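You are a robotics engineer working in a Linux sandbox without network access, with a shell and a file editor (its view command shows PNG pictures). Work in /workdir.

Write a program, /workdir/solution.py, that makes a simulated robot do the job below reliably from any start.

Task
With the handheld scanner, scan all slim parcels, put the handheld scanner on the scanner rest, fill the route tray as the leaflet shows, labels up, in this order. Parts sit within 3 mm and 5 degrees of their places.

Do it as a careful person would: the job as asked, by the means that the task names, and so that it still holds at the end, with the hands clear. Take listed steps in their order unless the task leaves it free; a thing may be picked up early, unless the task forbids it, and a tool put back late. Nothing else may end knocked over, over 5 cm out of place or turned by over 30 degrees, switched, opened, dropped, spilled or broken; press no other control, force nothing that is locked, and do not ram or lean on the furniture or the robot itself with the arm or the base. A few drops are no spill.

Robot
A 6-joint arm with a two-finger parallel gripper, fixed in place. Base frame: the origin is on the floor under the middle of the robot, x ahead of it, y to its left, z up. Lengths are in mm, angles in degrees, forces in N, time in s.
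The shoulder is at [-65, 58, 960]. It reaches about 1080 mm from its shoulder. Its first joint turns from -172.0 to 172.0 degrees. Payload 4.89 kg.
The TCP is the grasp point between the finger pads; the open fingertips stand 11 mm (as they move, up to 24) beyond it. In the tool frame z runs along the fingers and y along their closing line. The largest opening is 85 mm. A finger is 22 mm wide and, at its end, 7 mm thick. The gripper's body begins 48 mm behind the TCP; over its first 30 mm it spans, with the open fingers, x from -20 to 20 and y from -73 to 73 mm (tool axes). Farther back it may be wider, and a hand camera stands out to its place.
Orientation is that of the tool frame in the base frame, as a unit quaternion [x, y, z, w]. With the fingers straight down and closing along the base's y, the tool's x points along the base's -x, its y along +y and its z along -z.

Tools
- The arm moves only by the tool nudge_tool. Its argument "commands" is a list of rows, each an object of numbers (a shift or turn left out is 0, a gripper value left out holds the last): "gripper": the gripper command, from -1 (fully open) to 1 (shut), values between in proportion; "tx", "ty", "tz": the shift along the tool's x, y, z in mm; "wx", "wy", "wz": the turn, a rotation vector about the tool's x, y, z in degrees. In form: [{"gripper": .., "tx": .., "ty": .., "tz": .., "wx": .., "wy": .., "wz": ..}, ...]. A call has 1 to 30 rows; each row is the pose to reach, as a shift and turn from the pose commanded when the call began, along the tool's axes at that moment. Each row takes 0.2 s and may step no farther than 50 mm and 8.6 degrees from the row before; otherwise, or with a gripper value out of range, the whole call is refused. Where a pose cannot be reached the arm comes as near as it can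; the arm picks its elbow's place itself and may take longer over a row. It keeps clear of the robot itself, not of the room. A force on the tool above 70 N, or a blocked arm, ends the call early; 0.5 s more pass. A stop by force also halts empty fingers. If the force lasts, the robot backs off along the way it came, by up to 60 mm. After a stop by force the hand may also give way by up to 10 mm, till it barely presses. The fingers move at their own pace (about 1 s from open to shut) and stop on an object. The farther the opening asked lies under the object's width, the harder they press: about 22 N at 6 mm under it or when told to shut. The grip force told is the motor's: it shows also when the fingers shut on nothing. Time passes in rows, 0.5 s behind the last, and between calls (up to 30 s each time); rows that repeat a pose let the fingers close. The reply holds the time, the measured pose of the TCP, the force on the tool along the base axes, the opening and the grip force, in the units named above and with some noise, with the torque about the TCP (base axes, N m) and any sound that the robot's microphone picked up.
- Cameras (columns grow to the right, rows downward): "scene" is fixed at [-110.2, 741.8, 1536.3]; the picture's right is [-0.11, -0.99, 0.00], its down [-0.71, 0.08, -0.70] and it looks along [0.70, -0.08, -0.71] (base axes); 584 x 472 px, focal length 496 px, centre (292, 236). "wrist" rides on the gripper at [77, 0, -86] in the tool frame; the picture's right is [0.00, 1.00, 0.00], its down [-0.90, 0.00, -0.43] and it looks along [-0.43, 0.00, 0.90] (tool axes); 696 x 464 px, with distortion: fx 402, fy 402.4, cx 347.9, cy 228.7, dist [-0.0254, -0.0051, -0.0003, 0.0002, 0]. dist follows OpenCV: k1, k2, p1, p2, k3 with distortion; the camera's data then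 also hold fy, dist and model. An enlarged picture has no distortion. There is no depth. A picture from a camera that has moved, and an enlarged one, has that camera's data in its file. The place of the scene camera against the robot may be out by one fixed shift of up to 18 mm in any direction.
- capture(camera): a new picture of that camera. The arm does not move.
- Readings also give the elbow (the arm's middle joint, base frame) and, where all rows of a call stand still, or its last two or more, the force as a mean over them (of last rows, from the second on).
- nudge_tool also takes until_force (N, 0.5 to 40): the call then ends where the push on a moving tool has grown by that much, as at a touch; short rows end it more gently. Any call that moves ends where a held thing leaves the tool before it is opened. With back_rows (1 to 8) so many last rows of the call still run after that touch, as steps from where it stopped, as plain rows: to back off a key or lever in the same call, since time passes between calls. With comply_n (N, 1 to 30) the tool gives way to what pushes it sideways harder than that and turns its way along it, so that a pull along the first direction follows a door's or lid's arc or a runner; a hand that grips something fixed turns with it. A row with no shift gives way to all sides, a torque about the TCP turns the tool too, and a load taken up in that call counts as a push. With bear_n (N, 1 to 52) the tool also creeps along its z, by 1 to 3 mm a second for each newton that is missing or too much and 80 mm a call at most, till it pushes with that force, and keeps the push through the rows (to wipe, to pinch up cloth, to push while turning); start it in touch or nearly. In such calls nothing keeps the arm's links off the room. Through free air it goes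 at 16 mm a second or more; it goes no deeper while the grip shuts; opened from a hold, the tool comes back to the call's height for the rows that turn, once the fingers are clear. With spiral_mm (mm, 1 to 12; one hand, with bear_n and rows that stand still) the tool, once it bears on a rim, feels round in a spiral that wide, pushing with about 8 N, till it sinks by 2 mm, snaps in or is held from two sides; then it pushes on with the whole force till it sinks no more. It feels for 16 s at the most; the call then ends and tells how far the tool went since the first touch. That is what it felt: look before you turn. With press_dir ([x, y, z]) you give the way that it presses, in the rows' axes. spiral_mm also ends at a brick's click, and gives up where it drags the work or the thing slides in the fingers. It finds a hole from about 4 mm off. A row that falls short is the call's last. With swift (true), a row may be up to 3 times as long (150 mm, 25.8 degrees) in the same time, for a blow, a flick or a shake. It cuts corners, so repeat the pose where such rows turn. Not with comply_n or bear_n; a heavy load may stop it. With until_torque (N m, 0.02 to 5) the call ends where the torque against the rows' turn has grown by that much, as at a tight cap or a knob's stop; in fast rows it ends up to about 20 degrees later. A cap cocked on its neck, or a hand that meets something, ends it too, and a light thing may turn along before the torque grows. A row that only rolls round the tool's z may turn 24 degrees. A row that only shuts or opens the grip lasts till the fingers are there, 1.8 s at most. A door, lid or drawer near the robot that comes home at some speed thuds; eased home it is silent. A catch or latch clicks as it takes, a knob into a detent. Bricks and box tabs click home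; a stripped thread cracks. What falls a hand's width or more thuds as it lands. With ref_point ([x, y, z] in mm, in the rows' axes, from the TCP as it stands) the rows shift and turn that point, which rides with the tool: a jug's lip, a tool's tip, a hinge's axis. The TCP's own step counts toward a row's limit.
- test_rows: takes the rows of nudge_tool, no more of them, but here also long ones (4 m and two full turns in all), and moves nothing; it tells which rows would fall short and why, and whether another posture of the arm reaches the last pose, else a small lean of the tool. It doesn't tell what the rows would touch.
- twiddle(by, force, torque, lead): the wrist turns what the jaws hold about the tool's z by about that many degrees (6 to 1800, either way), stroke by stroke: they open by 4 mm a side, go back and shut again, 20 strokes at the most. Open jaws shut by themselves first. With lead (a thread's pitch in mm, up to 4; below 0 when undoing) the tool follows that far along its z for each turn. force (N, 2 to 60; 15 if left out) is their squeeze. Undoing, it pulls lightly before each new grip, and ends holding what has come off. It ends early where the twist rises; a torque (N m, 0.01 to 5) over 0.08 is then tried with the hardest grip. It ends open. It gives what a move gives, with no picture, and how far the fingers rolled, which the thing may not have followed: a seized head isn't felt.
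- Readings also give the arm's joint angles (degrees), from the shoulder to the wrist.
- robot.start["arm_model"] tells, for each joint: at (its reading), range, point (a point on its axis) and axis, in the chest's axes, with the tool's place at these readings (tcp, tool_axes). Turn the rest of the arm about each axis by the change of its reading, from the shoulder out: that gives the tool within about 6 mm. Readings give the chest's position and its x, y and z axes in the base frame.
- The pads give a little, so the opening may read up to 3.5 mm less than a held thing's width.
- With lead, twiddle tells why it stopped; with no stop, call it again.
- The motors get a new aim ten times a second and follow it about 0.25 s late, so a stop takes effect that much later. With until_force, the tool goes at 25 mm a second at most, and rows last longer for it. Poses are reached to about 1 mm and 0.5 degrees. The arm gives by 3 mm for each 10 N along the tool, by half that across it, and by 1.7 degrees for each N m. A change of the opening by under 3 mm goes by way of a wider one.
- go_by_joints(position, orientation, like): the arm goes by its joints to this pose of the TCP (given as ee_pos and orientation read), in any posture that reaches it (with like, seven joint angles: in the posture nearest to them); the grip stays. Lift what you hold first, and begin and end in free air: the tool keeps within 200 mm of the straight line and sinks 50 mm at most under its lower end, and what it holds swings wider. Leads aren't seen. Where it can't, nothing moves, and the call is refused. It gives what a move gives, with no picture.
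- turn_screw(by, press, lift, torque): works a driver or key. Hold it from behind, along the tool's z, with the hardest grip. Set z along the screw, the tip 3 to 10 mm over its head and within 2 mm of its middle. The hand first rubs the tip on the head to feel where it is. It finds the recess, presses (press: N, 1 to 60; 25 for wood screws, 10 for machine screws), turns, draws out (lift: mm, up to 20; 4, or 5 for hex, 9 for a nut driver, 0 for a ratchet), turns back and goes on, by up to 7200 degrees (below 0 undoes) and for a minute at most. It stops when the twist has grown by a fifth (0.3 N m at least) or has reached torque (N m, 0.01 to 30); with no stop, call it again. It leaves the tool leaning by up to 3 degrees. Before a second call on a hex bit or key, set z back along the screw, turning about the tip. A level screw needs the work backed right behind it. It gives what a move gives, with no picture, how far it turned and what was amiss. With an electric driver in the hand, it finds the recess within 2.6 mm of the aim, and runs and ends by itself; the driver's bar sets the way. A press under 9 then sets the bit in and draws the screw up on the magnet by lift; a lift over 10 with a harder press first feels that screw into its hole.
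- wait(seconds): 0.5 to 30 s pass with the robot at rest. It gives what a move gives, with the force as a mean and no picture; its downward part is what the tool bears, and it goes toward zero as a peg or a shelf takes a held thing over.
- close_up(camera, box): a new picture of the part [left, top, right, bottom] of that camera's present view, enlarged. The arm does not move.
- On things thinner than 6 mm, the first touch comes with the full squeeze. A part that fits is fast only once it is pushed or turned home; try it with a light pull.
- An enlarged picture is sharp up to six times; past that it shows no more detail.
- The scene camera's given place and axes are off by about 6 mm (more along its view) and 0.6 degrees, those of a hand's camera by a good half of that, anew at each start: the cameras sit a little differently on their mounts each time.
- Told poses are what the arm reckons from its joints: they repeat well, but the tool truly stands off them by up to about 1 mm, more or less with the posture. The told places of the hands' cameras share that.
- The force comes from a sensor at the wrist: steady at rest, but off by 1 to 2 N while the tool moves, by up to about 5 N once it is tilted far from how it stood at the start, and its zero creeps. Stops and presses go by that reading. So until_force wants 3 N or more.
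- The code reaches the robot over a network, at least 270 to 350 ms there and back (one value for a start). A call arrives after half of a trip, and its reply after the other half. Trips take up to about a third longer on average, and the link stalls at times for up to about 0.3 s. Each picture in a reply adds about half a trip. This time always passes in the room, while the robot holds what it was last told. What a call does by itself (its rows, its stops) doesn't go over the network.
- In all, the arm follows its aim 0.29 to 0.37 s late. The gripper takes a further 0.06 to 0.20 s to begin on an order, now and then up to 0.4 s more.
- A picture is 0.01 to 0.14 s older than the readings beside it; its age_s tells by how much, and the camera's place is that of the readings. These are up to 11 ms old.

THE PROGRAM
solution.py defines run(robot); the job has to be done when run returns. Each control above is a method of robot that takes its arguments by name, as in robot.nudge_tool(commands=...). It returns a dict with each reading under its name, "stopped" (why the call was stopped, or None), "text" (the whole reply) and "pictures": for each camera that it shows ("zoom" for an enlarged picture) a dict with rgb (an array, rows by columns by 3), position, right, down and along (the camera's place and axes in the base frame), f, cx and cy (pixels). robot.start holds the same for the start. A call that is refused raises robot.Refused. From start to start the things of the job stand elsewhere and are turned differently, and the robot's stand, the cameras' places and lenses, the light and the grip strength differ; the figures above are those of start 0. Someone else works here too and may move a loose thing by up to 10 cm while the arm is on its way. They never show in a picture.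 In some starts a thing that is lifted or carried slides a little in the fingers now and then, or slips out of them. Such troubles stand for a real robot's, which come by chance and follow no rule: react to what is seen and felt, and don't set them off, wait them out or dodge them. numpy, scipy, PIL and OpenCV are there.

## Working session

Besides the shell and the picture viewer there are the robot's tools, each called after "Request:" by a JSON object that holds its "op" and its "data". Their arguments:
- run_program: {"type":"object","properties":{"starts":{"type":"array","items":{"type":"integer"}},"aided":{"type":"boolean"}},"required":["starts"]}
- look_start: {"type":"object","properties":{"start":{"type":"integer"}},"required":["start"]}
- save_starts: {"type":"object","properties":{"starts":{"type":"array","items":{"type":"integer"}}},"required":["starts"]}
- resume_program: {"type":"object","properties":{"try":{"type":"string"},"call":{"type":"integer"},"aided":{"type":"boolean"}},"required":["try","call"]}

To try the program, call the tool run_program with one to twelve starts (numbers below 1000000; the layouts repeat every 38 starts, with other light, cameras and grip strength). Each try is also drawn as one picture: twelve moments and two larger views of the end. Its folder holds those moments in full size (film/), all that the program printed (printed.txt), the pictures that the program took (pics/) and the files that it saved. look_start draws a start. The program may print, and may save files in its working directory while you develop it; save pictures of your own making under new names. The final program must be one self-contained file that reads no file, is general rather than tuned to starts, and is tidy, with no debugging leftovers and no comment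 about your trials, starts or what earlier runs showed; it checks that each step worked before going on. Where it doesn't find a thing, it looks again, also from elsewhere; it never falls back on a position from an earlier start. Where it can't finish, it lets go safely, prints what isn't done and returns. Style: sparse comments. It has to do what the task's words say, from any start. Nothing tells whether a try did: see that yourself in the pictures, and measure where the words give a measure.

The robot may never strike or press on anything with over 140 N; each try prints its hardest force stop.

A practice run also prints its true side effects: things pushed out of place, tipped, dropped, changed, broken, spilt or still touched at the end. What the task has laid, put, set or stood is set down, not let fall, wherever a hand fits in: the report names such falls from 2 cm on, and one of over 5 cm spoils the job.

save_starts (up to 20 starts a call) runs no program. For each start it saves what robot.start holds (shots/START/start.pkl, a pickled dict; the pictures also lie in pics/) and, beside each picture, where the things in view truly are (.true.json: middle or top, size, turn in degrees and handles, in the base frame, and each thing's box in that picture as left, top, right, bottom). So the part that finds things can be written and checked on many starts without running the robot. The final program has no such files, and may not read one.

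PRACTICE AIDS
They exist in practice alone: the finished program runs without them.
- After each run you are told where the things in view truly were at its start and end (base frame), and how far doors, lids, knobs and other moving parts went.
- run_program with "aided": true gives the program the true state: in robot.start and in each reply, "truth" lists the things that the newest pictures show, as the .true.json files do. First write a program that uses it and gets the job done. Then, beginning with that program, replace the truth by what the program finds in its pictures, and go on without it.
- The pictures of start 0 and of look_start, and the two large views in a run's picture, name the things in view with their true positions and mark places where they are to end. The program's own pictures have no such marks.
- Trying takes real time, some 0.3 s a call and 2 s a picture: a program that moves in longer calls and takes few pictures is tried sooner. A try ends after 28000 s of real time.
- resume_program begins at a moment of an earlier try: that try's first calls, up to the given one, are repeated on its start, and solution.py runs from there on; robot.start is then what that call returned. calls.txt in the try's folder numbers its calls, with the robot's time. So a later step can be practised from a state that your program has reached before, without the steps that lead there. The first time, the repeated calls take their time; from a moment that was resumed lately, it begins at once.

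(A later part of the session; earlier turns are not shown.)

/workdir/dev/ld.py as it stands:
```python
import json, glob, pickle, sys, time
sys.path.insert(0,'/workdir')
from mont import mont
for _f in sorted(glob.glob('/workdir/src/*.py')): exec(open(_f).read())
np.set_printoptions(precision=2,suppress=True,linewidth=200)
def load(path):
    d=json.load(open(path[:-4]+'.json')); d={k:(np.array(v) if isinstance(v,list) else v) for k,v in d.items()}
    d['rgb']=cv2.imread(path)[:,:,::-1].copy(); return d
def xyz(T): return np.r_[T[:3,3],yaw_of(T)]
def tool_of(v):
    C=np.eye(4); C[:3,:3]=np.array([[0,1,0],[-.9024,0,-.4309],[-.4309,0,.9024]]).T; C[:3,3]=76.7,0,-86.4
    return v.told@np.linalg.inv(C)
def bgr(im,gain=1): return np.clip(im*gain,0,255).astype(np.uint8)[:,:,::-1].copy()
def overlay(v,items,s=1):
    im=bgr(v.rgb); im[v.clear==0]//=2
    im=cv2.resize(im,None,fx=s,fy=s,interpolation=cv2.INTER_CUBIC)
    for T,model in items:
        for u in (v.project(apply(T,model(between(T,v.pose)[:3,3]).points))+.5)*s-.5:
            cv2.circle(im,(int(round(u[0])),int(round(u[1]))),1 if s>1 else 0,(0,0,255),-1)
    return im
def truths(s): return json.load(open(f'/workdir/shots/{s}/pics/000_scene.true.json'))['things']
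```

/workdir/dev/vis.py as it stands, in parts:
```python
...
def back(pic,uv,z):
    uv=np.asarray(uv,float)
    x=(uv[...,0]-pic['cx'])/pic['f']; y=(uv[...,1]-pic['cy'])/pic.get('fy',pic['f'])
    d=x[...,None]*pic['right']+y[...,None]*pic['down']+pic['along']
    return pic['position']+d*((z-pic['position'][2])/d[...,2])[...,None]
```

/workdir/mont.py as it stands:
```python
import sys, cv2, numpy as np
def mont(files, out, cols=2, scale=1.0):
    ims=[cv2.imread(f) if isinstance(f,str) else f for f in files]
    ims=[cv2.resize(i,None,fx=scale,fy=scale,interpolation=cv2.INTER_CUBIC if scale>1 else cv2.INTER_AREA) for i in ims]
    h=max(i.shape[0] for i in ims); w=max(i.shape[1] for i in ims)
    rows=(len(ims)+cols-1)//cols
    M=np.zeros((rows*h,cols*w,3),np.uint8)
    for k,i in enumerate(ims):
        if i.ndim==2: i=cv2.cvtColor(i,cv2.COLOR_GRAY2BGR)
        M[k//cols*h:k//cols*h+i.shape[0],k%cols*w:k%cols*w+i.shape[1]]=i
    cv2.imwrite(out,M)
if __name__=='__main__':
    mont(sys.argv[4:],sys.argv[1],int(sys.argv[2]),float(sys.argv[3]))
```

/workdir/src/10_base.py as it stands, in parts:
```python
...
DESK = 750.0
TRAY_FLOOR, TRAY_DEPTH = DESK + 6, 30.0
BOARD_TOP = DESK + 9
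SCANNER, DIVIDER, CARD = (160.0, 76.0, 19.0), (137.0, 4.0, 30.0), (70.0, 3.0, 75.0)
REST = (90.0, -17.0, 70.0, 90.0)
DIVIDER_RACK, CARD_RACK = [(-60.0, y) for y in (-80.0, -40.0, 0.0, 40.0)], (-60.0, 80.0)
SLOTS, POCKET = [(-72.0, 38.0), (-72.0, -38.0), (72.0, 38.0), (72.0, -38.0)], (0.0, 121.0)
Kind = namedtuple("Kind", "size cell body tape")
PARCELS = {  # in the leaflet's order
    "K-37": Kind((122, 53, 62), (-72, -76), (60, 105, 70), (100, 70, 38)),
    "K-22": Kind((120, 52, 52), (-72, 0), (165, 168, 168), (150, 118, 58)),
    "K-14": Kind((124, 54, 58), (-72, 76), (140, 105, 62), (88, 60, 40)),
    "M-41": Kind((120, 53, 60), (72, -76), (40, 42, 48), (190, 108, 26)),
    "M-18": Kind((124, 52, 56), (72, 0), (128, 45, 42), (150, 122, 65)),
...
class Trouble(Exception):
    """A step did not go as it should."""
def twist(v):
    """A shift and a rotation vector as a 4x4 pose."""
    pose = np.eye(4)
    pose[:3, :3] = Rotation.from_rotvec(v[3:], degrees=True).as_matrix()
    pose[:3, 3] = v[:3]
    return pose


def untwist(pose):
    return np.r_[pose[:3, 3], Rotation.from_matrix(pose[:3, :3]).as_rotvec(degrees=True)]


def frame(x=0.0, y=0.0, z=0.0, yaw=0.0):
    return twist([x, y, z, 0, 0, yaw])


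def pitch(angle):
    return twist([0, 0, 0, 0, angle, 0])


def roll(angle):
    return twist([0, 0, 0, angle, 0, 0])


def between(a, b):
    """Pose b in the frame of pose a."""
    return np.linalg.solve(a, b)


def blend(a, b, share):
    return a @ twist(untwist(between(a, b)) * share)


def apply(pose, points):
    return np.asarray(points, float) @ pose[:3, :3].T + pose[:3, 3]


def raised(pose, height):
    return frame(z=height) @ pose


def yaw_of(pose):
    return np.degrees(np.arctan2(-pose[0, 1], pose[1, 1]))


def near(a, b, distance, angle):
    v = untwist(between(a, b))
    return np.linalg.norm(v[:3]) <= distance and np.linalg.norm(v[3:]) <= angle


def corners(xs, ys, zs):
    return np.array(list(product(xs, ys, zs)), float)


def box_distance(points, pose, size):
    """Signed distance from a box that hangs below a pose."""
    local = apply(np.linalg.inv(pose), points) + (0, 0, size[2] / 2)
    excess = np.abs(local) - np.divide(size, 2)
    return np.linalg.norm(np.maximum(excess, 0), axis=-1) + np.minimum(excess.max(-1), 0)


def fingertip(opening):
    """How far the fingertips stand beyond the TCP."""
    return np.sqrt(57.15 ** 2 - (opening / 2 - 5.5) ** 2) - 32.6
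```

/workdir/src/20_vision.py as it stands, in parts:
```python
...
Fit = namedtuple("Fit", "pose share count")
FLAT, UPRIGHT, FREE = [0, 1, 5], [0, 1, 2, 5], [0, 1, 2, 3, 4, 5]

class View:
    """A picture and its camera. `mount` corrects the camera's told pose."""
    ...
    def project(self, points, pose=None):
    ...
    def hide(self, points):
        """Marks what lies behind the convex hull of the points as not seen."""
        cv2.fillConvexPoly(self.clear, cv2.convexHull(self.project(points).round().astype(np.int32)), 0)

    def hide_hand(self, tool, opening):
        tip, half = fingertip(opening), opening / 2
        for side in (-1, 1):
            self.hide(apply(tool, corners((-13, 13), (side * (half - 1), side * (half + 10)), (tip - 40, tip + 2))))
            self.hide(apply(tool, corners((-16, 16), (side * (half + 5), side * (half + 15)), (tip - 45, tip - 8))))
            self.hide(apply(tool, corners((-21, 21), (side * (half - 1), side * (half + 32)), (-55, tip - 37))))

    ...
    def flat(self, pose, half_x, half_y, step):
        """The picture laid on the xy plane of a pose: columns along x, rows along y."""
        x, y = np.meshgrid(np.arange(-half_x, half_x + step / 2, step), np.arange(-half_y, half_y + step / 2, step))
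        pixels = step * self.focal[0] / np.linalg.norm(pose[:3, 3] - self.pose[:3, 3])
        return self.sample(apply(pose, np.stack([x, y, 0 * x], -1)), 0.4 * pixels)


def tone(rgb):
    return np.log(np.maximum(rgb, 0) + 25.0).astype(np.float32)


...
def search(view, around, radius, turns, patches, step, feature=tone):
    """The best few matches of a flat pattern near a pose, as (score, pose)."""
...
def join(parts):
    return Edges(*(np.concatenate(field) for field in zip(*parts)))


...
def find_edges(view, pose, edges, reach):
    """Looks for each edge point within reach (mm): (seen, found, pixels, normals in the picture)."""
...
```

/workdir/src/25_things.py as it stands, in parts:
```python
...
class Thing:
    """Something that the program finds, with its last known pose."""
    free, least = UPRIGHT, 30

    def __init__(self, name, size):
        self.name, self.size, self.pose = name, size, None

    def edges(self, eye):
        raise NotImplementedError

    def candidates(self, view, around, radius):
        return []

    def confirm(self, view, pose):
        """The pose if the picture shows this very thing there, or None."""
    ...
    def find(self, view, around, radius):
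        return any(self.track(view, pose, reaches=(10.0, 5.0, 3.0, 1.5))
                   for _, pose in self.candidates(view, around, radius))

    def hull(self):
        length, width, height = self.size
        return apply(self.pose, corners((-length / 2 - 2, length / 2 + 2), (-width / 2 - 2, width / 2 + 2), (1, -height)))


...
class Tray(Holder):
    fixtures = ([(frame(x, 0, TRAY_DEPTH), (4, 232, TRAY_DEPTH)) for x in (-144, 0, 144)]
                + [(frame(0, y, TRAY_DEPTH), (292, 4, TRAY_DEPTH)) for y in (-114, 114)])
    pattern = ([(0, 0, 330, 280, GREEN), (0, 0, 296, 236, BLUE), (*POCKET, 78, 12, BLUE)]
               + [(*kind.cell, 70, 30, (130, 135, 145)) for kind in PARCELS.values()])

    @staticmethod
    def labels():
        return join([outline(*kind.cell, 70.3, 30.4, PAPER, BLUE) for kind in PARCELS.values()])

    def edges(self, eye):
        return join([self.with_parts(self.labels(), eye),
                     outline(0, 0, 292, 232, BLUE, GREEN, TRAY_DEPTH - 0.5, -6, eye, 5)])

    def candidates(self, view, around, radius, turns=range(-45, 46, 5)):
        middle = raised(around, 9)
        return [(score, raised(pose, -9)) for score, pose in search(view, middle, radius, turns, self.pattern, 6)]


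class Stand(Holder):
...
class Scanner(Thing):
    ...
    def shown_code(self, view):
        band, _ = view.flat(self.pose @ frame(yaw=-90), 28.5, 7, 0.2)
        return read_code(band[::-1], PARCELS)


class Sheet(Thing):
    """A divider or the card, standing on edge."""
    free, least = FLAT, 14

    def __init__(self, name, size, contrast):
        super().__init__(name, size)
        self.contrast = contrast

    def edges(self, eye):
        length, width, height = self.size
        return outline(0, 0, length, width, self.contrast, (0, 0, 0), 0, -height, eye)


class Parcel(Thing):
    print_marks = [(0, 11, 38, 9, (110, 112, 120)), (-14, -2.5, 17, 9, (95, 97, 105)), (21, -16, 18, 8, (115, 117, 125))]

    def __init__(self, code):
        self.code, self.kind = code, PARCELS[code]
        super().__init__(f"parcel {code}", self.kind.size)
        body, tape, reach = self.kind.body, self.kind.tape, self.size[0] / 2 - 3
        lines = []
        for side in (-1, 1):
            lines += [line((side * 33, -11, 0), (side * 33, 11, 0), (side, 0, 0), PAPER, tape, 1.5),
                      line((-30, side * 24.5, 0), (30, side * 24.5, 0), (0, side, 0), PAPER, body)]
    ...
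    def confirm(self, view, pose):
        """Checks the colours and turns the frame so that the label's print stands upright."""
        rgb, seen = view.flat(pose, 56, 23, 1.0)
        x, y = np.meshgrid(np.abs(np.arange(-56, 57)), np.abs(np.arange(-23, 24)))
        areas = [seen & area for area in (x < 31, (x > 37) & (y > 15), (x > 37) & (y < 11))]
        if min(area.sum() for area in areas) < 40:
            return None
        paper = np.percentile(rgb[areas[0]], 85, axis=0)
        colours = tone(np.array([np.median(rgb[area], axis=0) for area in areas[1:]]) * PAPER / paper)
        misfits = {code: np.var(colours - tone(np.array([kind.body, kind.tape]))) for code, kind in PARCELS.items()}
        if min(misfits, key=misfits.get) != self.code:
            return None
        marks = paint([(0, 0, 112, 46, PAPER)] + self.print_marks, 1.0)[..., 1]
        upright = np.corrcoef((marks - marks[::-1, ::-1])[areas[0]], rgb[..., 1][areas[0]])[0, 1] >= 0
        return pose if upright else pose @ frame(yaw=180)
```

```bash
cd /workdir; python3 - <<'E'
s=open('src/10_base.py').read()
a=s.index('    "K-37"'); b=s.index('}\nPAPER')
s=s[:a]+'''    "K-37": Kind((122, 53, 62), (-72, -76), (64, 91, 65), (95, 71, 42)),
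    "K-22": Kind((120, 52, 52), (-72, 0), (153, 154, 155), (138, 112, 58)),
    "K-14": Kind((124, 54, 58), (-72, 76), (118, 95, 63), (83, 60, 37)),
    "M-41": Kind((120, 53, 60), (72, -76), (43, 43, 47), (162, 97, 22)),
    "M-18": Kind((124, 52, 56), (72, 0), (115, 52, 45), (135, 108, 56)),
    "M-05": Kind((121, 54, 54), (72, 76), (145, 123, 46), (77, 58, 39)),
'''+s[b:]
open('src/10_base.py','w').write(s)
s=open('src/25_things.py').read()
s=s.replace('''        misfits = {code: np.var(colours - tone(np.array([kind.body, kind.tape]))) for code, kind in PARCELS.items()}
        if min(misfits, key=misfits.get) != self.code:
            return None
''','''
        def misfit(code):
            difference = colours - tone(np.array([PARCELS[code].body, PARCELS[code].tape]))
            return difference.var(axis=1) @ (1, 0.3) + 0.05 * difference[0].mean() ** 2

        if min(PARCELS, key=misfit) != self.code or misfit(self.code) > 0.03:
            return None
''')
open('src/25_things.py','w').write(s)
E
cat > src/30_arm.py <<'E'
# ---------------------------------------------------------------- the arm

DOWN = pitch(180)
ARM_ROOT = np.array([60.0, 0.0, 960.0])
FULL_OPENING = 85.0


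def posture(tool):
    """The arm's stretch and the angles of its first and last joint for a pose of the tool."""
    wrist = tool[:3, 3] - 242 * tool[:3, 2] - ARM_ROOT
    first = np.arctan2(wrist[1], wrist[0]) - np.arcsin(min(1.0, 134 / np.hypot(*wrist[:2])))
    ahead = np.array([np.cos(first), np.sin(first), 0])
    link = np.cross(tool[:3, 2], (-ahead[1], ahead[0], 0))
    link /= np.linalg.norm(link)
    end = wrist - 100 * link
    last = np.arctan2(tool[:3, 1] @ link, -tool[:3, 0] @ link)
    return np.hypot(end @ ahead, end[2]), np.degrees(first), np.degrees(last)


def reachable(tool):
    stretch, _, last = posture(tool)
    return stretch <= 813 and abs(last) <= 171


def drawn_in(tool):
    """The pose, brought towards the robot until it lies well within reach."""
    outward = tool[:2, 3] - ARM_ROOT[:2]
    for _ in range(100):
        if posture(tool)[0] <= 800:
            break
        tool = frame(*(-5 * outward / np.linalg.norm(outward))) @ tool
    return tool


def swing(start, goal):
    """Waypoints between two poses that turn the last joint within its range."""
    yaws = []
    for pose in (start, goal):
        _, first, last = posture(pose)
        yaws.append(yaw_of(pose) + 360 * round((first - last - yaw_of(pose)) / 360))
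    leans = [frame(yaw=-yaw) @ frame(*-pose[:3, 3]) @ pose for yaw, pose in zip(yaws, (start, goal))]
    count = 2 + int(abs(yaws[1] - yaws[0]) / 30)
    return [drawn_in(frame(*(start[:3, 3] + (goal[:3, 3] - start[:3, 3]) * share), yaws[0] + (yaws[1] - yaws[0]) * share)
                     @ blend(*leans, share)) for share in np.linspace(0, 1, count + 1)]


def hand_points(opening):
    """Points on the outside of fingers, gripper body and camera, in the tool frame."""
    half, tip = opening / 2, fingertip(opening)
    profile = np.array([(11, half + 7, tip), (11, half + 8, tip - 12), (8, half + 14, tip - 20), (8, half + 23, tip - 37),
                        (14, half + 33, tip - 49), (20, max(64, half + 33), -66)])
    flank = np.concatenate([np.linspace(a, b, 4) for a, b in zip(profile, profile[1:])])
    return np.concatenate([flank * (x, y, 1) for x in (-1, 0, 1) for y in (-1, 1)]
                          + [corners((-60, -40), (-30, -15, 0, 15, 30), (-60,)),
                             corners((62, 95), (-25, 0, 25), (-75,)), corners((-20, 20), (-15, 0, 15), (-48,))])


class Arm:
    def __init__(self, robot):
        self.robot = robot
        self.mount = np.eye(4)
        self.take(robot.start)

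    def take(self, reply):
        self.pose = np.eye(4)
        self.pose[:3, :3] = Rotation.from_quat(reply["orientation"]).as_matrix()
        self.pose[:3, 3] = reply["ee_pos"]
        self.opening, self.stopped = reply["width"], reply["stopped"]
        return reply

    def follow(self, goals, step, **options):
        """Goes through the poses; tells whether it came to the last without a stop."""
        poses, start = [], self.pose
        for goal in goals:
            turn = np.linalg.norm(untwist(between(start, goal))[3:])
            count = int(np.ceil(max(np.linalg.norm(goal[:3, 3] - start[:3, 3]) / step, turn / 7.5, 1e-3)))
            poses += [blend(start, goal, (k + 1) / count) for k in range(count)]
            start = goal
        for first in range(0, len(poses), 20):
            part = poses[first:first + 20]
            rows = [dict(zip(("tx", "ty", "tz", "wx", "wy", "wz"), untwist(between(self.pose, pose)).tolist()))
                    for pose in part]
            self.take(self.robot.nudge_tool(commands=rows, **options))
            if self.stopped:
                return False
            if not near(self.pose, part[-1], 7, 1.0 if first + 20 < len(poses) else 3.0):
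                return self.follow(poses[first + 19:], step, **options) if near(self.pose, part[-1], 15, 3) else False
        return True

    def move(self, *goals, step=40.0):
        if not self.follow(goals, step):
            raise Trouble(f"the arm stopped short ({self.stopped or 'out of reach'})")

    def settle(self, goal):
        for _ in range(2):
            if not near(self.pose, goal, 0.4, 0.25):
                self.move(goal, step=10)

    def feel(self, goal, step, force=4.0):
        """Goes towards a pose until it touches; tells how far it stayed from it."""
        self.follow([goal], step, until_force=force)
        return np.linalg.norm(self.pose[:3, 3] - goal[:3, 3])

    def grip(self, opening):
        command = float(np.clip(1 - 2 * opening / FULL_OPENING, -1, 1))
        self.take(self.robot.nudge_tool(commands=[{"gripper": command}]))

    def view(self):
        view = View(self.take(self.robot.capture(camera="wrist"))["pictures"]["wrist"], self.mount)
        view.hide_hand(self.pose, self.opening)
        return view


E
cat > dev/t.py <<'E'
exec(open('dev/ld.py').read())
# reach survey over the layouts seen
for s in range(20):
    t=truths(s)
    red=[x for x in t if x['name']=='slim parcel' and x['size'][2]==56][0]
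    tr=[x for x in t if x['name']=='blue route tray']
    if tr: T=frame(*tr[0]['centre'][:2],756,tr[0]['yaw'])@frame(0,-5)
    else:
        c=np.array(red['centre'][:2])-[515,821]+[626,578.5]; T=frame(*c,756,-49)
    out=f'{s} {bool(tr)} {xyz(T)[:2]} pocket'
    P=T@frame(*POCKET,75)
    for up in (0,40):
        best=min((posture(raised(P@frame(o,0,-d,f)@DOWN@pitch(p),up))[0],p,f) for p in (0,) for f in (0,180) for o in (0,) for d in (0,))
        best2=min((posture(raised(P@frame(o,0,-d,f)@DOWN@pitch(p),up))[0],p,f) for p in (0,20,35,50) for f in (0,180) for o in (0,) for d in (10,))
        out+=f' {best[0]:.0f} {best2[0]:.0f}/{best2[1]}/{best2[2]}'
    out+=' key j7 '+' '.join(f"{posture(T@frame(x,10,19,90)@frame(13,0,1.5,180)@DOWN@pitch(35))[2]:.0f}" for x in (-72,72))
    out+=' parcels'
    for code in PARCELS:
        h=[x for x in t if x['name']=='slim parcel' and x['size'][2]==PARCELS[code].size[2]][0]
        P=frame(*h['centre'][:2],h['foot_top_z'][1],h['yaw'])
        out+=f" {posture(raised(P@DOWN,72))[0]:.0f}"
    h=[x for x in t if x['name']=='handheld scanner'][0]
    out+=f" scanner {posture(frame(*h['centre'][:2],870,0)@DOWN)[0]:.0f} rel {xyz(between(T,frame(*h['centre'],h['yaw'])@frame(-90,17)))[[0,1,3]].round()}"
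    print(out)
E
python3 dev/t.py
```

```text
0 False [626.  578.5] pocket 828 824/20/0 834 829/20/0 key j7 -180 170 parcels 767 906 688 833 845 759 scanner 761 rel [335. -24.   7.]
1 False [590.  472.5] pocket 729 727/0/0 736 734/0/0 key j7 176 164 parcels 659 795 579 722 736 649 scanner 661 rel [314. -47.  -1.]
2 False [626.  437.5] pocket 734 730/20/180 741 736/20/180 key j7 172 160 parcels 645 776 564 701 726 626 scanner 736 rel [364. -33.   2.]
3 False [626.  508.5] pocket 780 778/0/0 787 785/0/0 key j7 176 166 parcels 706 841 625 767 785 692 scanner 724 rel [322. -32.   2.]
4 False [626.  508.5] pocket 780 778/0/0 787 785/0/0 key j7 176 166 parcels 706 840 625 767 785 692 scanner 718 rel [337. -47.   2.]
5 True [661.23 331.72] pocket 703 683/50/180 711 684/50/180 key j7 162 151 parcels 582 698 498 620 663 542 scanner 766 rel [365. -30.  -3.]
6 False [626.  437.5] pocket 734 730/20/180 741 736/20/180 key j7 172 160 parcels 645 776 565 701 726 626 scanner 731 rel [384. -40.  -6.]
7 True [661.23 473.72] pocket 784 781/20/180 791 787/20/180 key j7 173 162 parcels 694 823 612 747 774 670 scanner 733 rel [346. -49. -10.]
8 False [591.  543.5] pocket 778 774/20/0 785 780/20/0 key j7 180 169 parcels 720 860 641 789 798 717 scanner 708 rel [399. -51.  -5.]
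9 False [590.  543.5] pocket 778 774/20/0 785 779/20/0 key j7 -180 169 parcels 720 860 642 789 798 717 scanner 666 rel [317. -59.  -2.]
10 False [661.  543.5] pocket 829 828/0/0 836 834/0/0 key j7 177 167 parcels 753 886 672 811 833 736 scanner 760 rel [334. -43.   1.]
11 False [626.  437.5] pocket 734 730/20/180 741 736/20/180 key j7 172 160 parcels 645 776 564 701 726 626 scanner 704 rel [351. -51.  -5.]
12 True [661.23 543.72] pocket 830 828/0/0 836 834/0/0 key j7 177 167 parcels 727 886 605 811 833 736 scanner 769 rel [334. -37.   3.]
13 False [590.  472.5] pocket 729 727/0/0 736 734/0/0 key j7 176 164 parcels 659 795 579 722 736 649 scanner 673 rel [318. -38.   0.]
14 True [696.23 437.72] pocket 791 782/35/180 797 785/35/180 key j7 169 159 parcels 685 807 601 729 767 651 scanner 807 rel [389. -47.   0.]
15 False [696.  508.5] pocket 833 831/20/180 840 836/20/180 key j7 174 164 parcels 742 869 659 792 823 715 scanner 774 rel [351. -59.  -5.]
16 True [555.23 437.72] pocket 680 678/0/0 688 685/0/0 key j7 175 162 parcels 611 750 534 678 689 613 scanner 641 rel [341. -44.   0.]
17 False [591.  472.5] pocket 730 728/0/0 737 735/0/0 key j7 176 164 parcels 658 794 579 723 737 649 scanner 660 rel [318. -54.   0.]
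18 True [590.23 473.72] pocket 730 728/0/0 737 735/0/0 key j7 176 164 parcels 659 795 579 722 736 649 scanner 659 rel [323. -55.  -1.]
19 False [661.  472.5] pocket 783 780/20/180 790 786/20/180 key j7 173 162 parcels 693 822 612 747 774 670 scanner 743 rel [319. -36.  -1.]
```

```bash
cd /workdir; python3 - <<'E'
s=open('src/10_base.py').read()
s=s.replace('(160.0, 76.0, 19.0)','(160.0, 76.0, 18.5)').replace('REST = (90.0, -17.0, 70.0, 90.0)','REST, PARKING = (90.0, -17.0, 69.5, 90.0), (72.0, 0.0, 18.5, 97.0)')
open('src/10_base.py','w').write(s)
s=open('src/20_vision.py').read()
s=s.replace('FLAT, UPRIGHT, FREE = [0, 1, 5], [0, 1, 2, 5], [0, 1, 2, 3, 4, 5]','FLAT, UPRIGHT, GRIPPED = [0, 1, 5], [0, 1, 2, 5], [0, 2, 4]  # the axes along which a pose may differ')
s+='''def calibrate(views, poses, edges):
    """The camera's true seat on the hand and the target's pose, from views of one level target."""
    values, start = np.zeros(9), poses[0]
    for reach in (3.0, 1.5):
        sightings = [find_edges(view, pose, edges, reach) for view, pose in zip(views, poses)]

        def misses(v):
            points, mount = apply(start @ frame(v[6], v[7], 0, v[8]), edges.points), twist(v[:6])
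            return np.concatenate([((view.project(points[found], view.told @ mount) - pixels[found]) * across[found]).sum(1)
                                   for view, (_, found, pixels, across) in zip(views, sightings)] + [0.3 * v[3:6]])

        values = least_squares(misses, values, loss="soft_l1", f_scale=reach / 4).x
        poses = [start @ frame(values[6], values[7], 0, values[8])] * len(views)
        for view in views:
            view.pose = view.told @ twist(values[:6])
    return twist(values[:6]), poses[0]


'''
open('src/20_vision.py','w').write(s)
s=open('src/25_things.py').read()
s=s.replace('''    free, least = UPRIGHT, 30

    def __init__(self, name, size):
        self.name, self.size, self.pose = name, size, None
''','''    free, free_in_hand, least = UPRIGHT, GRIPPED, 30
    spare, lift = 14.0, 50.0  # added opening of the fingers; height from which it is approached
    descent = [(5.0, 5.0)]  # (height, step) stages of lowering it

    def __init__(self, name, size):
        self.name, self.size, self.pose = name, size, None
''')
s=s.replace('''    free, least = FLAT, 14
''','''    free, free_in_hand, least = FLAT, [0], 14
    spare, lift = 11.0, 45.0
    descent = [(34.0, 4.0), (22.0, 1.0), (5.0, 3.0)]
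''')
s=s.replace('''class Parcel(Thing):
''','''class Parcel(Thing):
    lift = 72.0
''')
s=s.replace('''    def candidates(self, view, around, radius, turns=range(-45, 46, 5)):''','''    @staticmethod
    def facing(view, pose):
        """The pose, turned so that the pocket lies at its back."""
        def blueness(turn):
            rgb, seen = view.flat(pose @ frame(yaw=turn) @ frame(*POCKET, TRAY_DEPTH), 35, 3, 1.0)
            return np.mean((tone(rgb) @ (-1, 0, 1) > 0.25) * seen + 0.5 * ~seen)

        return pose @ frame(yaw=max((0, 180), key=blueness))

    def candidates(self, view, around, radius, turns=range(-45, 46, 5)):''')
s=s.replace('return [(score, raised(pose, -9)) for','return [(score, self.facing(view, raised(pose, -9))) for').replace('''self.facing(view, raised(pose, -9))) for score, pose in search(view, middle, radius, turns, self.pattern, 6)]''','''raised(pose, -9)) for score, pose in search(view, middle, radius, turns, self.pattern, 6)]''')
open('src/25_things.py','w').write(s)
E
cat > src/40_job.py <<'E'
# ---------------------------------------------------------------- the job

Grip = namedtuple("Grip", "closing holding")  # the tool in the thing's frame, before and after it is lifted
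CRUISE = DESK + 90
ATTEMPTS = 5


def make_grip(thing, depth, offset=0.0, tilt=0.0, side=0.0, askew=0.0):
    """Fingertips `depth` below the top, `offset` from the middle; the hand tilts along the length, or askew across it."""
    tip = frame(offset, 0, 11 * np.sin(np.radians(tilt)) - depth)
    hand = frame(yaw=side) @ DOWN @ pitch(tilt) @ frame(z=-fingertip(thing.size[1]))
    return Grip(tip @ roll(askew) @ hand, tip @ hand)


def grips_for(thing, depths, offsets, tilts, askews=(0,)):
    """All these grips from both sides, the plainest first."""
    options = sorted(product(depths, offsets, tilts, (0, 180), askews), key=lambda o: (
        (depths[0] - o[0]) / 3 + abs(o[1]) / 10 + abs(o[2] - tilts[0]) / 12 + abs(o[4]) / 2.5))
    return [make_grip(thing, *option) for option in options]


class Job:
    def __init__(self, robot):
        self.robot, self.arm = robot, Arm(robot)
        self.tray, self.stand = Tray("route tray"), Stand("stand")
        self.scanner = Scanner("scanner", SCANNER)
        self.dividers = [Sheet(f"divider {n + 1}", DIVIDER, (0.3, 0.3, 0.9)) for n in range(len(SLOTS))]
        self.card = Sheet("route card", CARD, (0.75, -0.6, -0.2))
        self.parcels = [Parcel(code) for code in PARCELS]
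        self.stand.parts = {divider: frame(*spot, DIVIDER[2]) for divider, spot in zip(self.dividers, DIVIDER_RACK)}
        self.stand.parts[self.card] = frame(*CARD_RACK, CARD[2])
        self.load = self.held = self.origin = None

    # -------- getting about

    def travel(self, goal):
        """Goes high enough and by way of the tray's middle line, away from what stands at the back."""
        arm, ends = self.arm, []
        if near(arm.pose, goal, 30, 10):
            return arm.move(goal)
        hanging = hand_points(arm.opening)
        if self.load:
            hanging = np.vstack([hanging, apply(self.held, self.load.hull())])
        for pose in (arm.pose, goal):
            behind = max(0.0, between(self.tray.pose, pose)[1, 3])
            rise = max(0.0, CRUISE - apply(pose, hanging)[:, 2].min())
            ends.append(frame(*(-behind * self.tray.pose[:2, 1]), rise) @ pose)
        arm.move(*swing(*ends), goal, step=30.0 if self.load else 40.0)

    def tool_for(self, pose):
        return pose @ np.linalg.inv(self.held)

    def view_over(self, spot, height=340.0):
        """A wide view of the desk round a point given in the tray's frame."""
        goal = self.tray.pose @ frame(spot[0], min(spot[1], 40) - 50, height, 90) @ DOWN
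        self.travel(drawn_in(goal))
        view = self.arm.view()
        if self.load:
            view.hide(apply(self.arm.pose @ self.held, self.load.hull()))
        return view

    # -------- finding

    def holder_of(self, thing):
        return next((holder for holder in (self.tray, self.stand) if thing in holder.parts), None)

    def locate(self, thing, hint=None):
        """Looks for a thing where it was last seen or is to be expected, then all over the desk."""
        if isinstance(thing, Sheet):
            return self.locate(self.holder_of(thing) or self.stand)
        hint = between(self.tray.pose, thing.pose)[:2, 3] if hint is None else np.array(hint, float)
        others = sorted(product(range(-400, 401, 200), (-60, 40)), key=lambda spot: np.linalg.norm(spot - hint))
        for spot in [hint] + others:
            view = self.view_over(spot)
            if any(thing.find(view, around, 220) for around in self.planes(thing, spot)):
                return view
        raise Trouble(f"the {thing.name} was not found")

    def planes(self, thing, spot):
        """The levels at which a thing's frame may lie round a spot."""
        levels = {self.tray: [TRAY_FLOOR], self.stand: [BOARD_TOP], self.scanner: [BOARD_TOP + REST[2], DESK + 22]}
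        return [self.tray.pose @ frame(*spot, level - TRAY_FLOOR) for level in levels.get(thing) or [DESK + 4 + thing.size[2]]]

    def find_tray(self):
        for _ in range(3):
            scene = View(self.robot.capture(camera="scene")["pictures"]["scene"])
            for _, pose in self.tray.candidates(scene, frame(550, 350, TRAY_FLOOR), 600, range(0, 180, 6))[:3]:
                outward = pose[:2, 3] - ARM_ROOT[:2]
                if not 350 < np.linalg.norm(outward) < 1000:
                    continue
                self.tray.pose = pose if outward @ pose[:2, 1] > 0 else pose @ frame(yaw=180)
                view = self.view_over((0, 0), 390)
                if self.tray.find(view, self.tray.pose, 200):
                    self.tray.pose = self.tray.facing(view, self.tray.pose)
                    return
        raise Trouble("the route tray was not found")

    def calibrate_camera(self):
        for _ in range(3):
            views, poses = [], []
            for turn, x in ((-140, -40), (-50, 40), (50, -40), (140, 40)):
                above = self.tray.pose @ frame(x, -20, 170) @ DOWN
                self.travel(drawn_in(frame(*above[:3, 3], posture(above)[1] + turn) @ DOWN))
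                views.append(self.arm.view())
                if not self.tray.find(views[-1], self.tray.pose, 30):
                    self.locate(self.tray)
                    break
                poses.append(self.tray.pose)
            else:
                mount, pose = calibrate(views, poses, self.tray.labels())
                checks = [fit(view, pose, self.tray.edges) for view in views]
                if all(check.share > 0.6 and near(check.pose, pose, 1.5, 0.5) for check in checks):
                    self.arm.mount, self.tray.pose = mount, pose
                    return
        raise Trouble("the hand camera could not be calibrated")

    def survey(self):
        self.find_tray()
        self.calibrate_camera()
        spot, view = (-330, 0), None
        for parcel in self.parcels:
            if view is None or not parcel.find(view, self.planes(parcel, spot)[0], 220):
                view = self.locate(parcel, spot)
        view = self.locate(self.stand, (350, -30))
        rest = self.stand.pose @ frame(*REST)
        if not self.scanner.find(view, rest, 60):
            self.locate(self.scanner, between(self.tray.pose, rest)[:2, 3])

    # -------- taking and setting down

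    def solids(self, without):
        things = [self.scanner, self.card, *self.dividers, *self.parcels]
        return ([(thing.pose, thing.size) for thing in things if thing is not without]
                + [(holder.pose @ place, size) for holder in (self.tray, self.stand) for place, size in holder.fixtures])

    def choose(self, thing, grips, holder, places):
        """The first grip and place that the arm reaches with the hand clear of the other things."""
        hand, solids = hand_points(min(thing.size[1] + thing.spare, FULL_OPENING)), self.solids(thing)
        for margin, place, grip in product((2.5, 0.0), places, grips):
            tools = (thing.pose @ grip.closing, holder.pose @ place @ grip.holding)
            if all(reachable(raised(tool, up)) for tool in tools for up in (thing.lift, 0)):
                points = np.vstack([apply(tool, hand) for tool in tools])
                if all(box_distance(points, *solid).min() > margin for solid in solids):
                    return grip, place
        raise Trouble("no grip is within reach")

    def pick(self, thing, grips, holder, places):
        """Takes a thing such that it can be set on one of the places; returns that place."""
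        arm = self.arm
        for _ in range(4):
            planned = thing.pose
            grip, place = self.choose(thing, grips, holder, places)
            self.travel(raised(planned @ grip.closing, thing.lift))
            arm.grip(thing.size[1] + thing.spare)
            view, source = arm.view(), self.holder_of(thing)
            if isinstance(thing, Sheet) and not (source and source.track(view)) or not thing.track(view):
                self.locate(thing)
            elif near(planned, thing.pose, 10, 5):
                break
        else:
            raise Trouble("it is not where it was seen")
        aimed = thing.pose
        goal = aimed @ grip.closing
        hover = raised(goal, thing.lift)
        arm.settle(hover)
        if arm.feel(goal, 5.0, 5.0) > 2.5 or not thing.track(arm.view()) or not near(aimed, thing.pose, 4, 4):
            arm.move(hover)
            raise Trouble("the fingers did not get round it")
        arm.grip(0)
        if source:
            del source.parts[thing]
        self.load, self.origin = thing, arm.pose
        self.held = np.linalg.inv(grip.holding) @ frame(between(aimed, thing.pose)[0, 3])
        arm.move(raised(arm.pose, 6), hover, step=12)
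        self.check_hold()
        return place

    def check_hold(self):
        """Measures how the load sits in the fingers; returns the view of what lies round it."""
        arm, thing = self.arm, self.load
        view = arm.view()
        if arm.opening < thing.size[1] - 6 or not thing.track(view, arm.pose @ self.held, thing.free_in_hand, (10, 5, 3, 1.5)):
            raise Trouble("it has slipped")
        self.held = between(arm.pose, thing.pose)
        view.hide(apply(thing.pose, thing.hull()))
        return view

    def set_down(self, holder, place):
        arm, thing = self.arm, self.load
        for _ in range(4):
            self.travel(raised(self.tool_for(holder.pose @ place), thing.lift))
            if not holder.track(self.check_hold()):
                self.locate(holder)
            elif near(arm.pose, raised(self.tool_for(holder.pose @ place), thing.lift), 15, 5):
                break
        else:
            raise Trouble(f"the {holder.name} is not where it was seen")
        target = holder.pose @ place
        hover = raised(self.tool_for(target), thing.lift)
        arm.settle(hover)
        for height, step in thing.descent:
            if arm.feel(self.tool_for(target @ frame(z=height)), step) > 2.5:
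                arm.move(hover, step=10)
                raise Trouble("it met something on the way down")
        arm.feel(self.tool_for(target @ frame(z=-6)), 1.0)
        arm.grip(thing.size[1] + thing.spare)
        self.load, thing.pose = None, target
        arm.move(raised(arm.pose, 20), hover, step=15)

    def sits(self, thing, holder, place):
        """Looks whether a thing lies on its place, and notes where it lies."""
        view = self.arm.view()
        if not thing.track(view):
            raise Trouble("it is not seen in its place")
        view.hide(apply(thing.pose, thing.hull()))
        holder.track(view)
        holder.parts[thing] = between(holder.pose, thing.pose)
        return near(place, holder.parts[thing], 2.0, 2.5)

    def put(self, thing, grips, holder, places):
        for _ in range(ATTEMPTS):
            try:
                if not self.load:
                    place = self.pick(thing, grips, holder, places)
                self.set_down(holder, place)
                if self.sits(thing, holder, place):
                    return
            except Trouble as trouble:
                print(f"{thing.name}: {trouble}")
                raise
        raise Trouble(f"the {thing.name} could not be put in its place")

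    # -------- the steps

    def body_grips(self):
        return grips_for(self.scanner, (16,), (-9,), (0, 15, 30))

    def aim_at(self, parcel):
        """Brings the beam down on a label, flat at first so that it reads no other; returns the code read."""
        label, along_row = parcel.pose[:3, 3], yaw_of(self.tray.pose) + 180
        for (slope, distance), turn in product(((52, 120), (47, 160), (43, 200), (41, 250)), (0, -30, -55, -75)):
            poses = [frame(*label, along_row + turn) @ pitch(angle) @ frame(-distance - SCANNER[0] / 2, 0, 9)
                     for angle in np.linspace(20, slope, 4)]
            if all(reachable(self.tool_for(pose)) for pose in poses):
                self.travel(self.tool_for(poses[0]))
                self.arm.move(*map(self.tool_for, poses[1:]), step=20)
                view = self.arm.view()
                self.scanner.track(view, self.arm.pose @ self.held, GRIPPED)
                return self.scanner.shown_code(view)
        raise Trouble("its label is out of reach")

    def scan_parcels(self):
        """The side keys give one read for each grip. The scanner is regripped in the empty tray,
        whose wall keeps the beam off the labels of other parcels."""
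        scanner, parking = self.scanner, frame(*PARKING)
        self.put(scanner, self.body_grips(), self.tray, [parking])
        waiting = list(self.parcels)
        for _ in range(3 * len(waiting)):
            parcel = waiting[0]
            self.pick(scanner, [make_grip(scanner, 16, 21, 35, 180)], self.tray, [parking])
            code = self.aim_at(parcel)
            self.set_down(self.tray, parking)
            waiting = [other for other in waiting if other.code != code]
            if not waiting:
                return
            if code != parcel.code:
                self.locate(parcel)
        raise Trouble("not scanned: " + ", ".join(parcel.code for parcel in waiting))

    def return_scanner(self):
        self.put(self.scanner, self.body_grips(), self.stand, [frame(*REST)])

    def insert_dividers(self):
        for divider, slot in zip(self.dividers, SLOTS):
            grips = grips_for(divider, (15,), (0, -15, 15, -30, 30), (20, 35))
            self.put(divider, grips, self.tray, [frame(*slot, DIVIDER[2], turn) for turn in (0, 180)])

    def insert_card(self):
        middle = CARD[2] - TRAY_DEPTH / 2
        places = [frame(*POCKET, TRAY_DEPTH / 2) @ roll(lean) @ frame(z=middle) for lean in range(8)]
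        self.put(self.card, grips_for(self.card, (22,), (0,), (20, 35)), self.tray, places)

    def place_parcels(self):
        for parcel in self.parcels:
            depth = min(24, parcel.size[2] - TRAY_DEPTH - 4)
            grips = grips_for(parcel, (depth, depth - 4), (0, -12, 12, -24, 24), (0, 12, 24, 35), (0, -4, 4, -8, 8, -12, 12))
            self.put(parcel, grips, self.tray, [frame(*parcel.kind.cell, parcel.size[2], turn) for turn in (0, 180)])


def run(robot):
    job = Job(robot)
    steps = [("find the things", job.survey), ("scan the parcels", job.scan_parcels),
             ("put the scanner on its rest", job.return_scanner), ("insert the dividers", job.insert_dividers),
             ("insert the route card", job.insert_card), ("put the parcels in the tray", job.place_parcels)]
    for number, (_, step) in enumerate(steps):
        try:
            step()
        except (Trouble, robot.Refused) as trouble:
            print(f"Stopped: {trouble}. Not done: " + "; ".join(name for name, _ in steps[number:]) + ".")
            return
    job.view_over((0, 0))
E
python3 - <<'E'
s=open('/workdir/src/25_things.py').read()
s=s.replace('''        length, width, height = self.size
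        return apply(self.pose, corners((-length / 2 - 2, length / 2 + 2), (-width / 2 - 2, width / 2 + 2), (1, -height)))
''','''        length, width, height = self.size
        return corners((-length / 2 - 2, length / 2 + 2), (-width / 2 - 2, width / 2 + 2), (1, -height))
''')
open('/workdir/src/25_things.py','w').write(s)
E
cat > dev/debug.py <<'E'


# ================= development only =================
import time as _time
np.set_printoptions(precision=2, suppress=True, linewidth=200)
_S = dict(clock=0, truth={}, n=0, shots=0)
_take = Arm.take
def take(self, reply):
    _S['clock'] = reply['clock']; _S['n'] += 1; _S['reply'] = reply
    if reply['stopped']: print(f"      [{_S['n']} t={reply['clock']:.0f}] STOP {reply['stopped']} F={np.array(reply['wrist_force'])}")
    for l in reply['text'].split('\n'):
        if 'heard' in l and 'click' not in l or 'short' in l: print(f"      [{_S['n']} t={reply['clock']:.0f}] {l}")
    return _take(self, reply)
Arm.take = take
def _xyz(T): return np.r_[T[:3, 3], yaw_of(T)]
_fit = fit
def fit(view, pose, model, free=FLAT, reaches=(6.0, 3.0, 1.5)):
    r = _fit(view, pose, model, free, reaches); _S['fit'] = r; return r
_track = Thing.track
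def track(self, view, start=None, free=None, reaches=(6.0, 3.0, 1.5)):
    p0 = self.pose if start is None else start
    ok = _track(self, view, start, free, reaches); r = _S['fit']
    print(f"    [{_S['n']}] track {self.name} {'ok' if ok else 'FAIL'} d={untwist(between(p0, r.pose))} share={r.share:.2f} n={r.count} at {_xyz(r.pose)}")
    return ok
Thing.track = track
_feel = Arm.feel
def feel(self, goal, step, force=4.0):
    d = _feel(self, goal, step, force)
    print(f"    [{_S['n']}] feel step {step} left {between(frame(*goal[:3,3]), self.pose)[:3,3]} F={np.array(_S['reply']['wrist_force'])} w={self.opening}")
    return d
Arm.feel = feel
_grip = Arm.grip
def grip(self, opening):
    _grip(self, opening)
    if opening == 0: print(f"    [{_S['n']}] shut w={self.opening} f={_S['reply']['finger_force']}")
Arm.grip = grip
def _wrap(cls, name, show):
    f = getattr(cls, name)
    def g(self, *a, **k):
        r = f(self, *a, **k); print(f"  [{_S['n']} t={_S['clock']:.0f}] {name}: {show(self, a, r)}"); return r
    setattr(cls, name, g)
_wrap(Job, 'calibrate_camera', lambda s, a, r: f"{untwist(s.arm.mount)} tray {_xyz(s.tray.pose)}")
_wrap(Job, 'choose', lambda s, a, r: f"{a[0].name} grip {r[0].closing[:3,3]} z {r[0].closing[:3,2]} x {r[0].closing[0,0]:.1f} place {untwist(r[1])}")
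_wrap(Job, 'aim_at', lambda s, a, r: f"{a[0].code} -> {r}")
_wrap(Job, 'sits', lambda s, a, r: f"{a[0].name} {r} {untwist(between(a[2], a[1].parts[a[0]]))}")
E
cat > build.sh <<'E'
#!/bin/sh
cd /workdir; cat src/*.py > solution.py
[ "$1" = dev ] && cat dev/debug.py >> solution.py
[ -n "$2" ] && cat "$2" >> solution.py
python3 -m py_compile solution.py && rm -rf __pycache__; wc -l solution.py
E
chmod +x build.sh; ./build.sh dev
```

```text
992 solution.py
```

Request:
{"op": "run_program", "data": {"starts": [5], "aided": true}}

```text
start 5: the program crashed; ended at 4 s after 3 calls; force stops 0; side effects: none; picture: runs/012_start5/film.png
truly, at the start (base frame, mm): handheld scanner middle [920.0, -45.0, 820.0], turned -52.0 degrees; scanner rest top [920.0, -45.0, 810.0], turned -52.0 degrees; slim parcel middle [421.0, 460.0, 783.0], turned -46.0 degrees; slim parcel middle [450.0, 688.0, 780.0], turned -51.0 degrees; slim parcel middle [486.0, 517.0, 785.0], turned 129.0 degrees; slim parcel middle [321.0, 575.0, 781.0], turned -52.0 degrees; slim parcel middle [550.0, 574.0, 782.0], turned -47.0 degrees; slim parcel middle [385.0, 631.0, 784.0], turned 134.0 degrees; white divider middle [778.0, 34.0, 774.0], turned -52.0 degrees; white divider middle [809.0, 59.0, 774.0], turned -52.0 degrees; white divider middle [841.0, 83.0, 774.0], turned -52.0 degrees; white divider middle [872.0, 108.0, 774.0], turned -52.0 degrees; orange route card middle [903.0, 133.0, 796.0], turned -52.0 degrees; blue route tray middle [665.0, 335.0, 768.0], turned -49.0 degrees; front scan key middle [874.0, -82.0, 829.0], slid to -0.0 (shut 0.0, open 1.0); left scan key middle [907.0, -8.0, 820.0], slid to -0.0 (shut 0.0, open 1.0)
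truly, at the end (base frame, mm): handheld scanner middle [920.0, -45.0, 820.0], turned -52.0 degrees; scanner rest top [920.0, -45.0, 810.0], turned -52.0 degrees; slim parcel middle [421.0, 460.0, 783.0], turned -46.0 degrees; slim parcel middle [450.0, 688.0, 780.0], turned -51.0 degrees; slim parcel middle [486.0, 517.0, 785.0], turned 129.0 degrees; slim parcel middle [321.0, 575.0, 781.0], turned -52.0 degrees; slim parcel middle [550.0, 574.0, 782.0], turned -47.0 degrees; slim parcel middle [385.0, 631.0, 784.0], turned 134.0 degrees; white divider middle [778.0, 34.0, 774.0], turned -52.0 degrees; white divider middle [809.0, 59.0, 774.0], turned -52.0 degrees; white divider middle [841.0, 83.0, 774.0], turned -52.0 degrees; white divider middle [872.0, 108.0, 774.0], turned -52.0 degrees; orange route card middle [903.0, 133.0, 796.0], turned -52.0 degrees; blue route tray middle [665.0, 335.0, 768.0], turned -49.0 degrees
truly, parts that move: front scan key slides from 0 (shut) to 1 (open) mm: -0 at the start, -0 to -0 on the way, -0 at the end; left scan key slides from 0 (shut) to 1 (open) mm: -0 at the start, -0 to -0 on the way, -0 at the end
Traceback (most recent call last):
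  File "solution.py", line 943, in run
    step()
    ~~~~^^
  File "solution.py", line 764, in survey
    self.find_tray()
    ~~~~~~~~~~~~~~^^
  File "solution.py", line 738, in find_tray
    view = self.view_over((0, 0), 390)
  File "solution.py", line 703, in view_over
    view = self.arm.view()
  File "solution.py", line 642, in view
    view = View(self.take(self.robot.capture(camera="wrist"))["pictures"]["wrist"], self.mount)
                ~~~~~~~~~^^^^^^^^^^^^^^^^^^^^^^^^^^^^^^^^^^^^
  File "solution.py", line 956, in take
    _S['clock'] = reply['clock']; _S['n'] += 1; _S['reply'] = reply
                  ~~~~~^^^^^^^^^
KeyError: 'clock'
```

```bash
cd /workdir; python3 - <<'E'
s=open('src/30_arm.py').read()
s=s.replace('View(self.take(self.robot.capture(camera="wrist"))["pictures"]["wrist"], self.mount)','View(self.robot.capture(camera="wrist")["pictures"]["wrist"], self.mount)')
s=s.replace('''reply["stopped"]
        return reply
''','''reply["stopped"]
''')
open('src/30_arm.py','w').write(s)
s=open('dev/debug.py').read()
s=s.replace("_take = Arm.take",'''_print = print
_log = open('log.txt', 'w')
def log(*a): _print(*a, file=_log, flush=True)
def print(*a): log('!!', *a); _print(f"[{_S['n']}]", *a)
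_View = View.__init__
def _vinit(self, picture, mount=np.eye(4)):
    _S['n'] += 1; _View(self, picture, mount)
View.__init__ = _vinit
_take = Arm.take''').replace("n=0","n=-1")
a=s.index('_take = Arm.take'); s=s[:a]+s[a:].replace('print(','log(')
open('dev/debug.py','w').write(s)
E
./build.sh dev
```

```text
999 solution.py
```

Request:
{"op": "run_program", "data": {"starts": [5], "aided": true}}

```text
start 5: the program ran to its end; ended at 61 s after 27 calls; force stops 0; side effects: none; picture: runs/013_start5/film.png
truly, at the start (base frame, mm): handheld scanner middle [920.0, -45.0, 820.0], turned -52.0 degrees; scanner rest top [920.0, -45.0, 810.0], turned -52.0 degrees; slim parcel middle [421.0, 460.0, 783.0], turned -46.0 degrees; slim parcel middle [450.0, 688.0, 780.0], turned -51.0 degrees; slim parcel middle [486.0, 517.0, 785.0], turned 129.0 degrees; slim parcel middle [321.0, 575.0, 781.0], turned -52.0 degrees; slim parcel middle [550.0, 574.0, 782.0], turned -47.0 degrees; slim parcel middle [385.0, 631.0, 784.0], turned 134.0 degrees; white divider middle [778.0, 34.0, 774.0], turned -52.0 degrees; white divider middle [809.0, 59.0, 774.0], turned -52.0 degrees; white divider middle [841.0, 83.0, 774.0], turned -52.0 degrees; white divider middle [872.0, 108.0, 774.0], turned -52.0 degrees; orange route card middle [903.0, 133.0, 796.0], turned -52.0 degrees; blue route tray middle [665.0, 335.0, 768.0], turned -49.0 degrees; front scan key middle [874.0, -82.0, 829.0], slid to -0.0 (shut 0.0, open 1.0); left scan key middle [907.0, -8.0, 820.0], slid to -0.0 (shut 0.0, open 1.0)
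truly, at the end (base frame, mm): handheld scanner middle [718.0, 259.0, 766.0], turned -50.0 degrees; slim parcel middle [421.0, 460.0, 783.0], turned -46.0 degrees; slim parcel middle [450.0, 688.0, 780.0], turned -51.0 degrees; slim parcel middle [486.0, 517.0, 785.0], turned 129.0 degrees; slim parcel middle [321.0, 575.0, 781.0], turned -52.0 degrees; slim parcel middle [550.0, 574.0, 782.0], turned -47.0 degrees; slim parcel middle [385.0, 631.0, 784.0], turned 134.0 degrees; white divider middle [778.0, 34.0, 774.0], turned -52.0 degrees; left scan key middle [703.0, 296.0, 766.0], slid to -0.0 (shut 0.0, open 1.0); front scan key middle [672.0, 221.0, 776.0], slid to -0.0 (shut 0.0, open 1.0); right scan key middle [751.0, 238.0, 766.0], slid to -0.0 (shut 0.0, open 1.0); blue route tray middle [665.0, 335.0, 768.0], turned -49.0 degrees; long parcel middle [950.0, 338.0, 787.0], turned -7.0 degrees; wooden parts stand middle [878.0, 36.0, 780.0], turned -52.0 degrees; square parcel middle [1075.0, 193.0, 839.0], turned -15.0 degrees; tall parcel middle [1015.0, 530.0, 878.0], turned -5.0 degrees
truly, parts that move: front scan key slides from 0 (shut) to 1 (open) mm: -0 at the start, -0 to -0 on the way, -0 at the end; left scan key slides from 0 (shut) to 1 (open) mm: -0 at the start, -0 to 1.2 on the way, -0 at the end; right scan key slides from 0 (shut) to 1 (open) mm: -0 at the start, -0 to 1.2 on the way, -0 at the end
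[27] scanner: the arm stopped short (stopped in row 17: the held thing left the tool; the commanded pose is now the measured one)
[27] Stopped: the arm stopped short (stopped in row 17: the held thing left the tool; the commanded pose is now the measured one). Not done: scan the parcels; put the scanner on its rest; insert the dividers; insert the route card; put the parcels in the tray.
```

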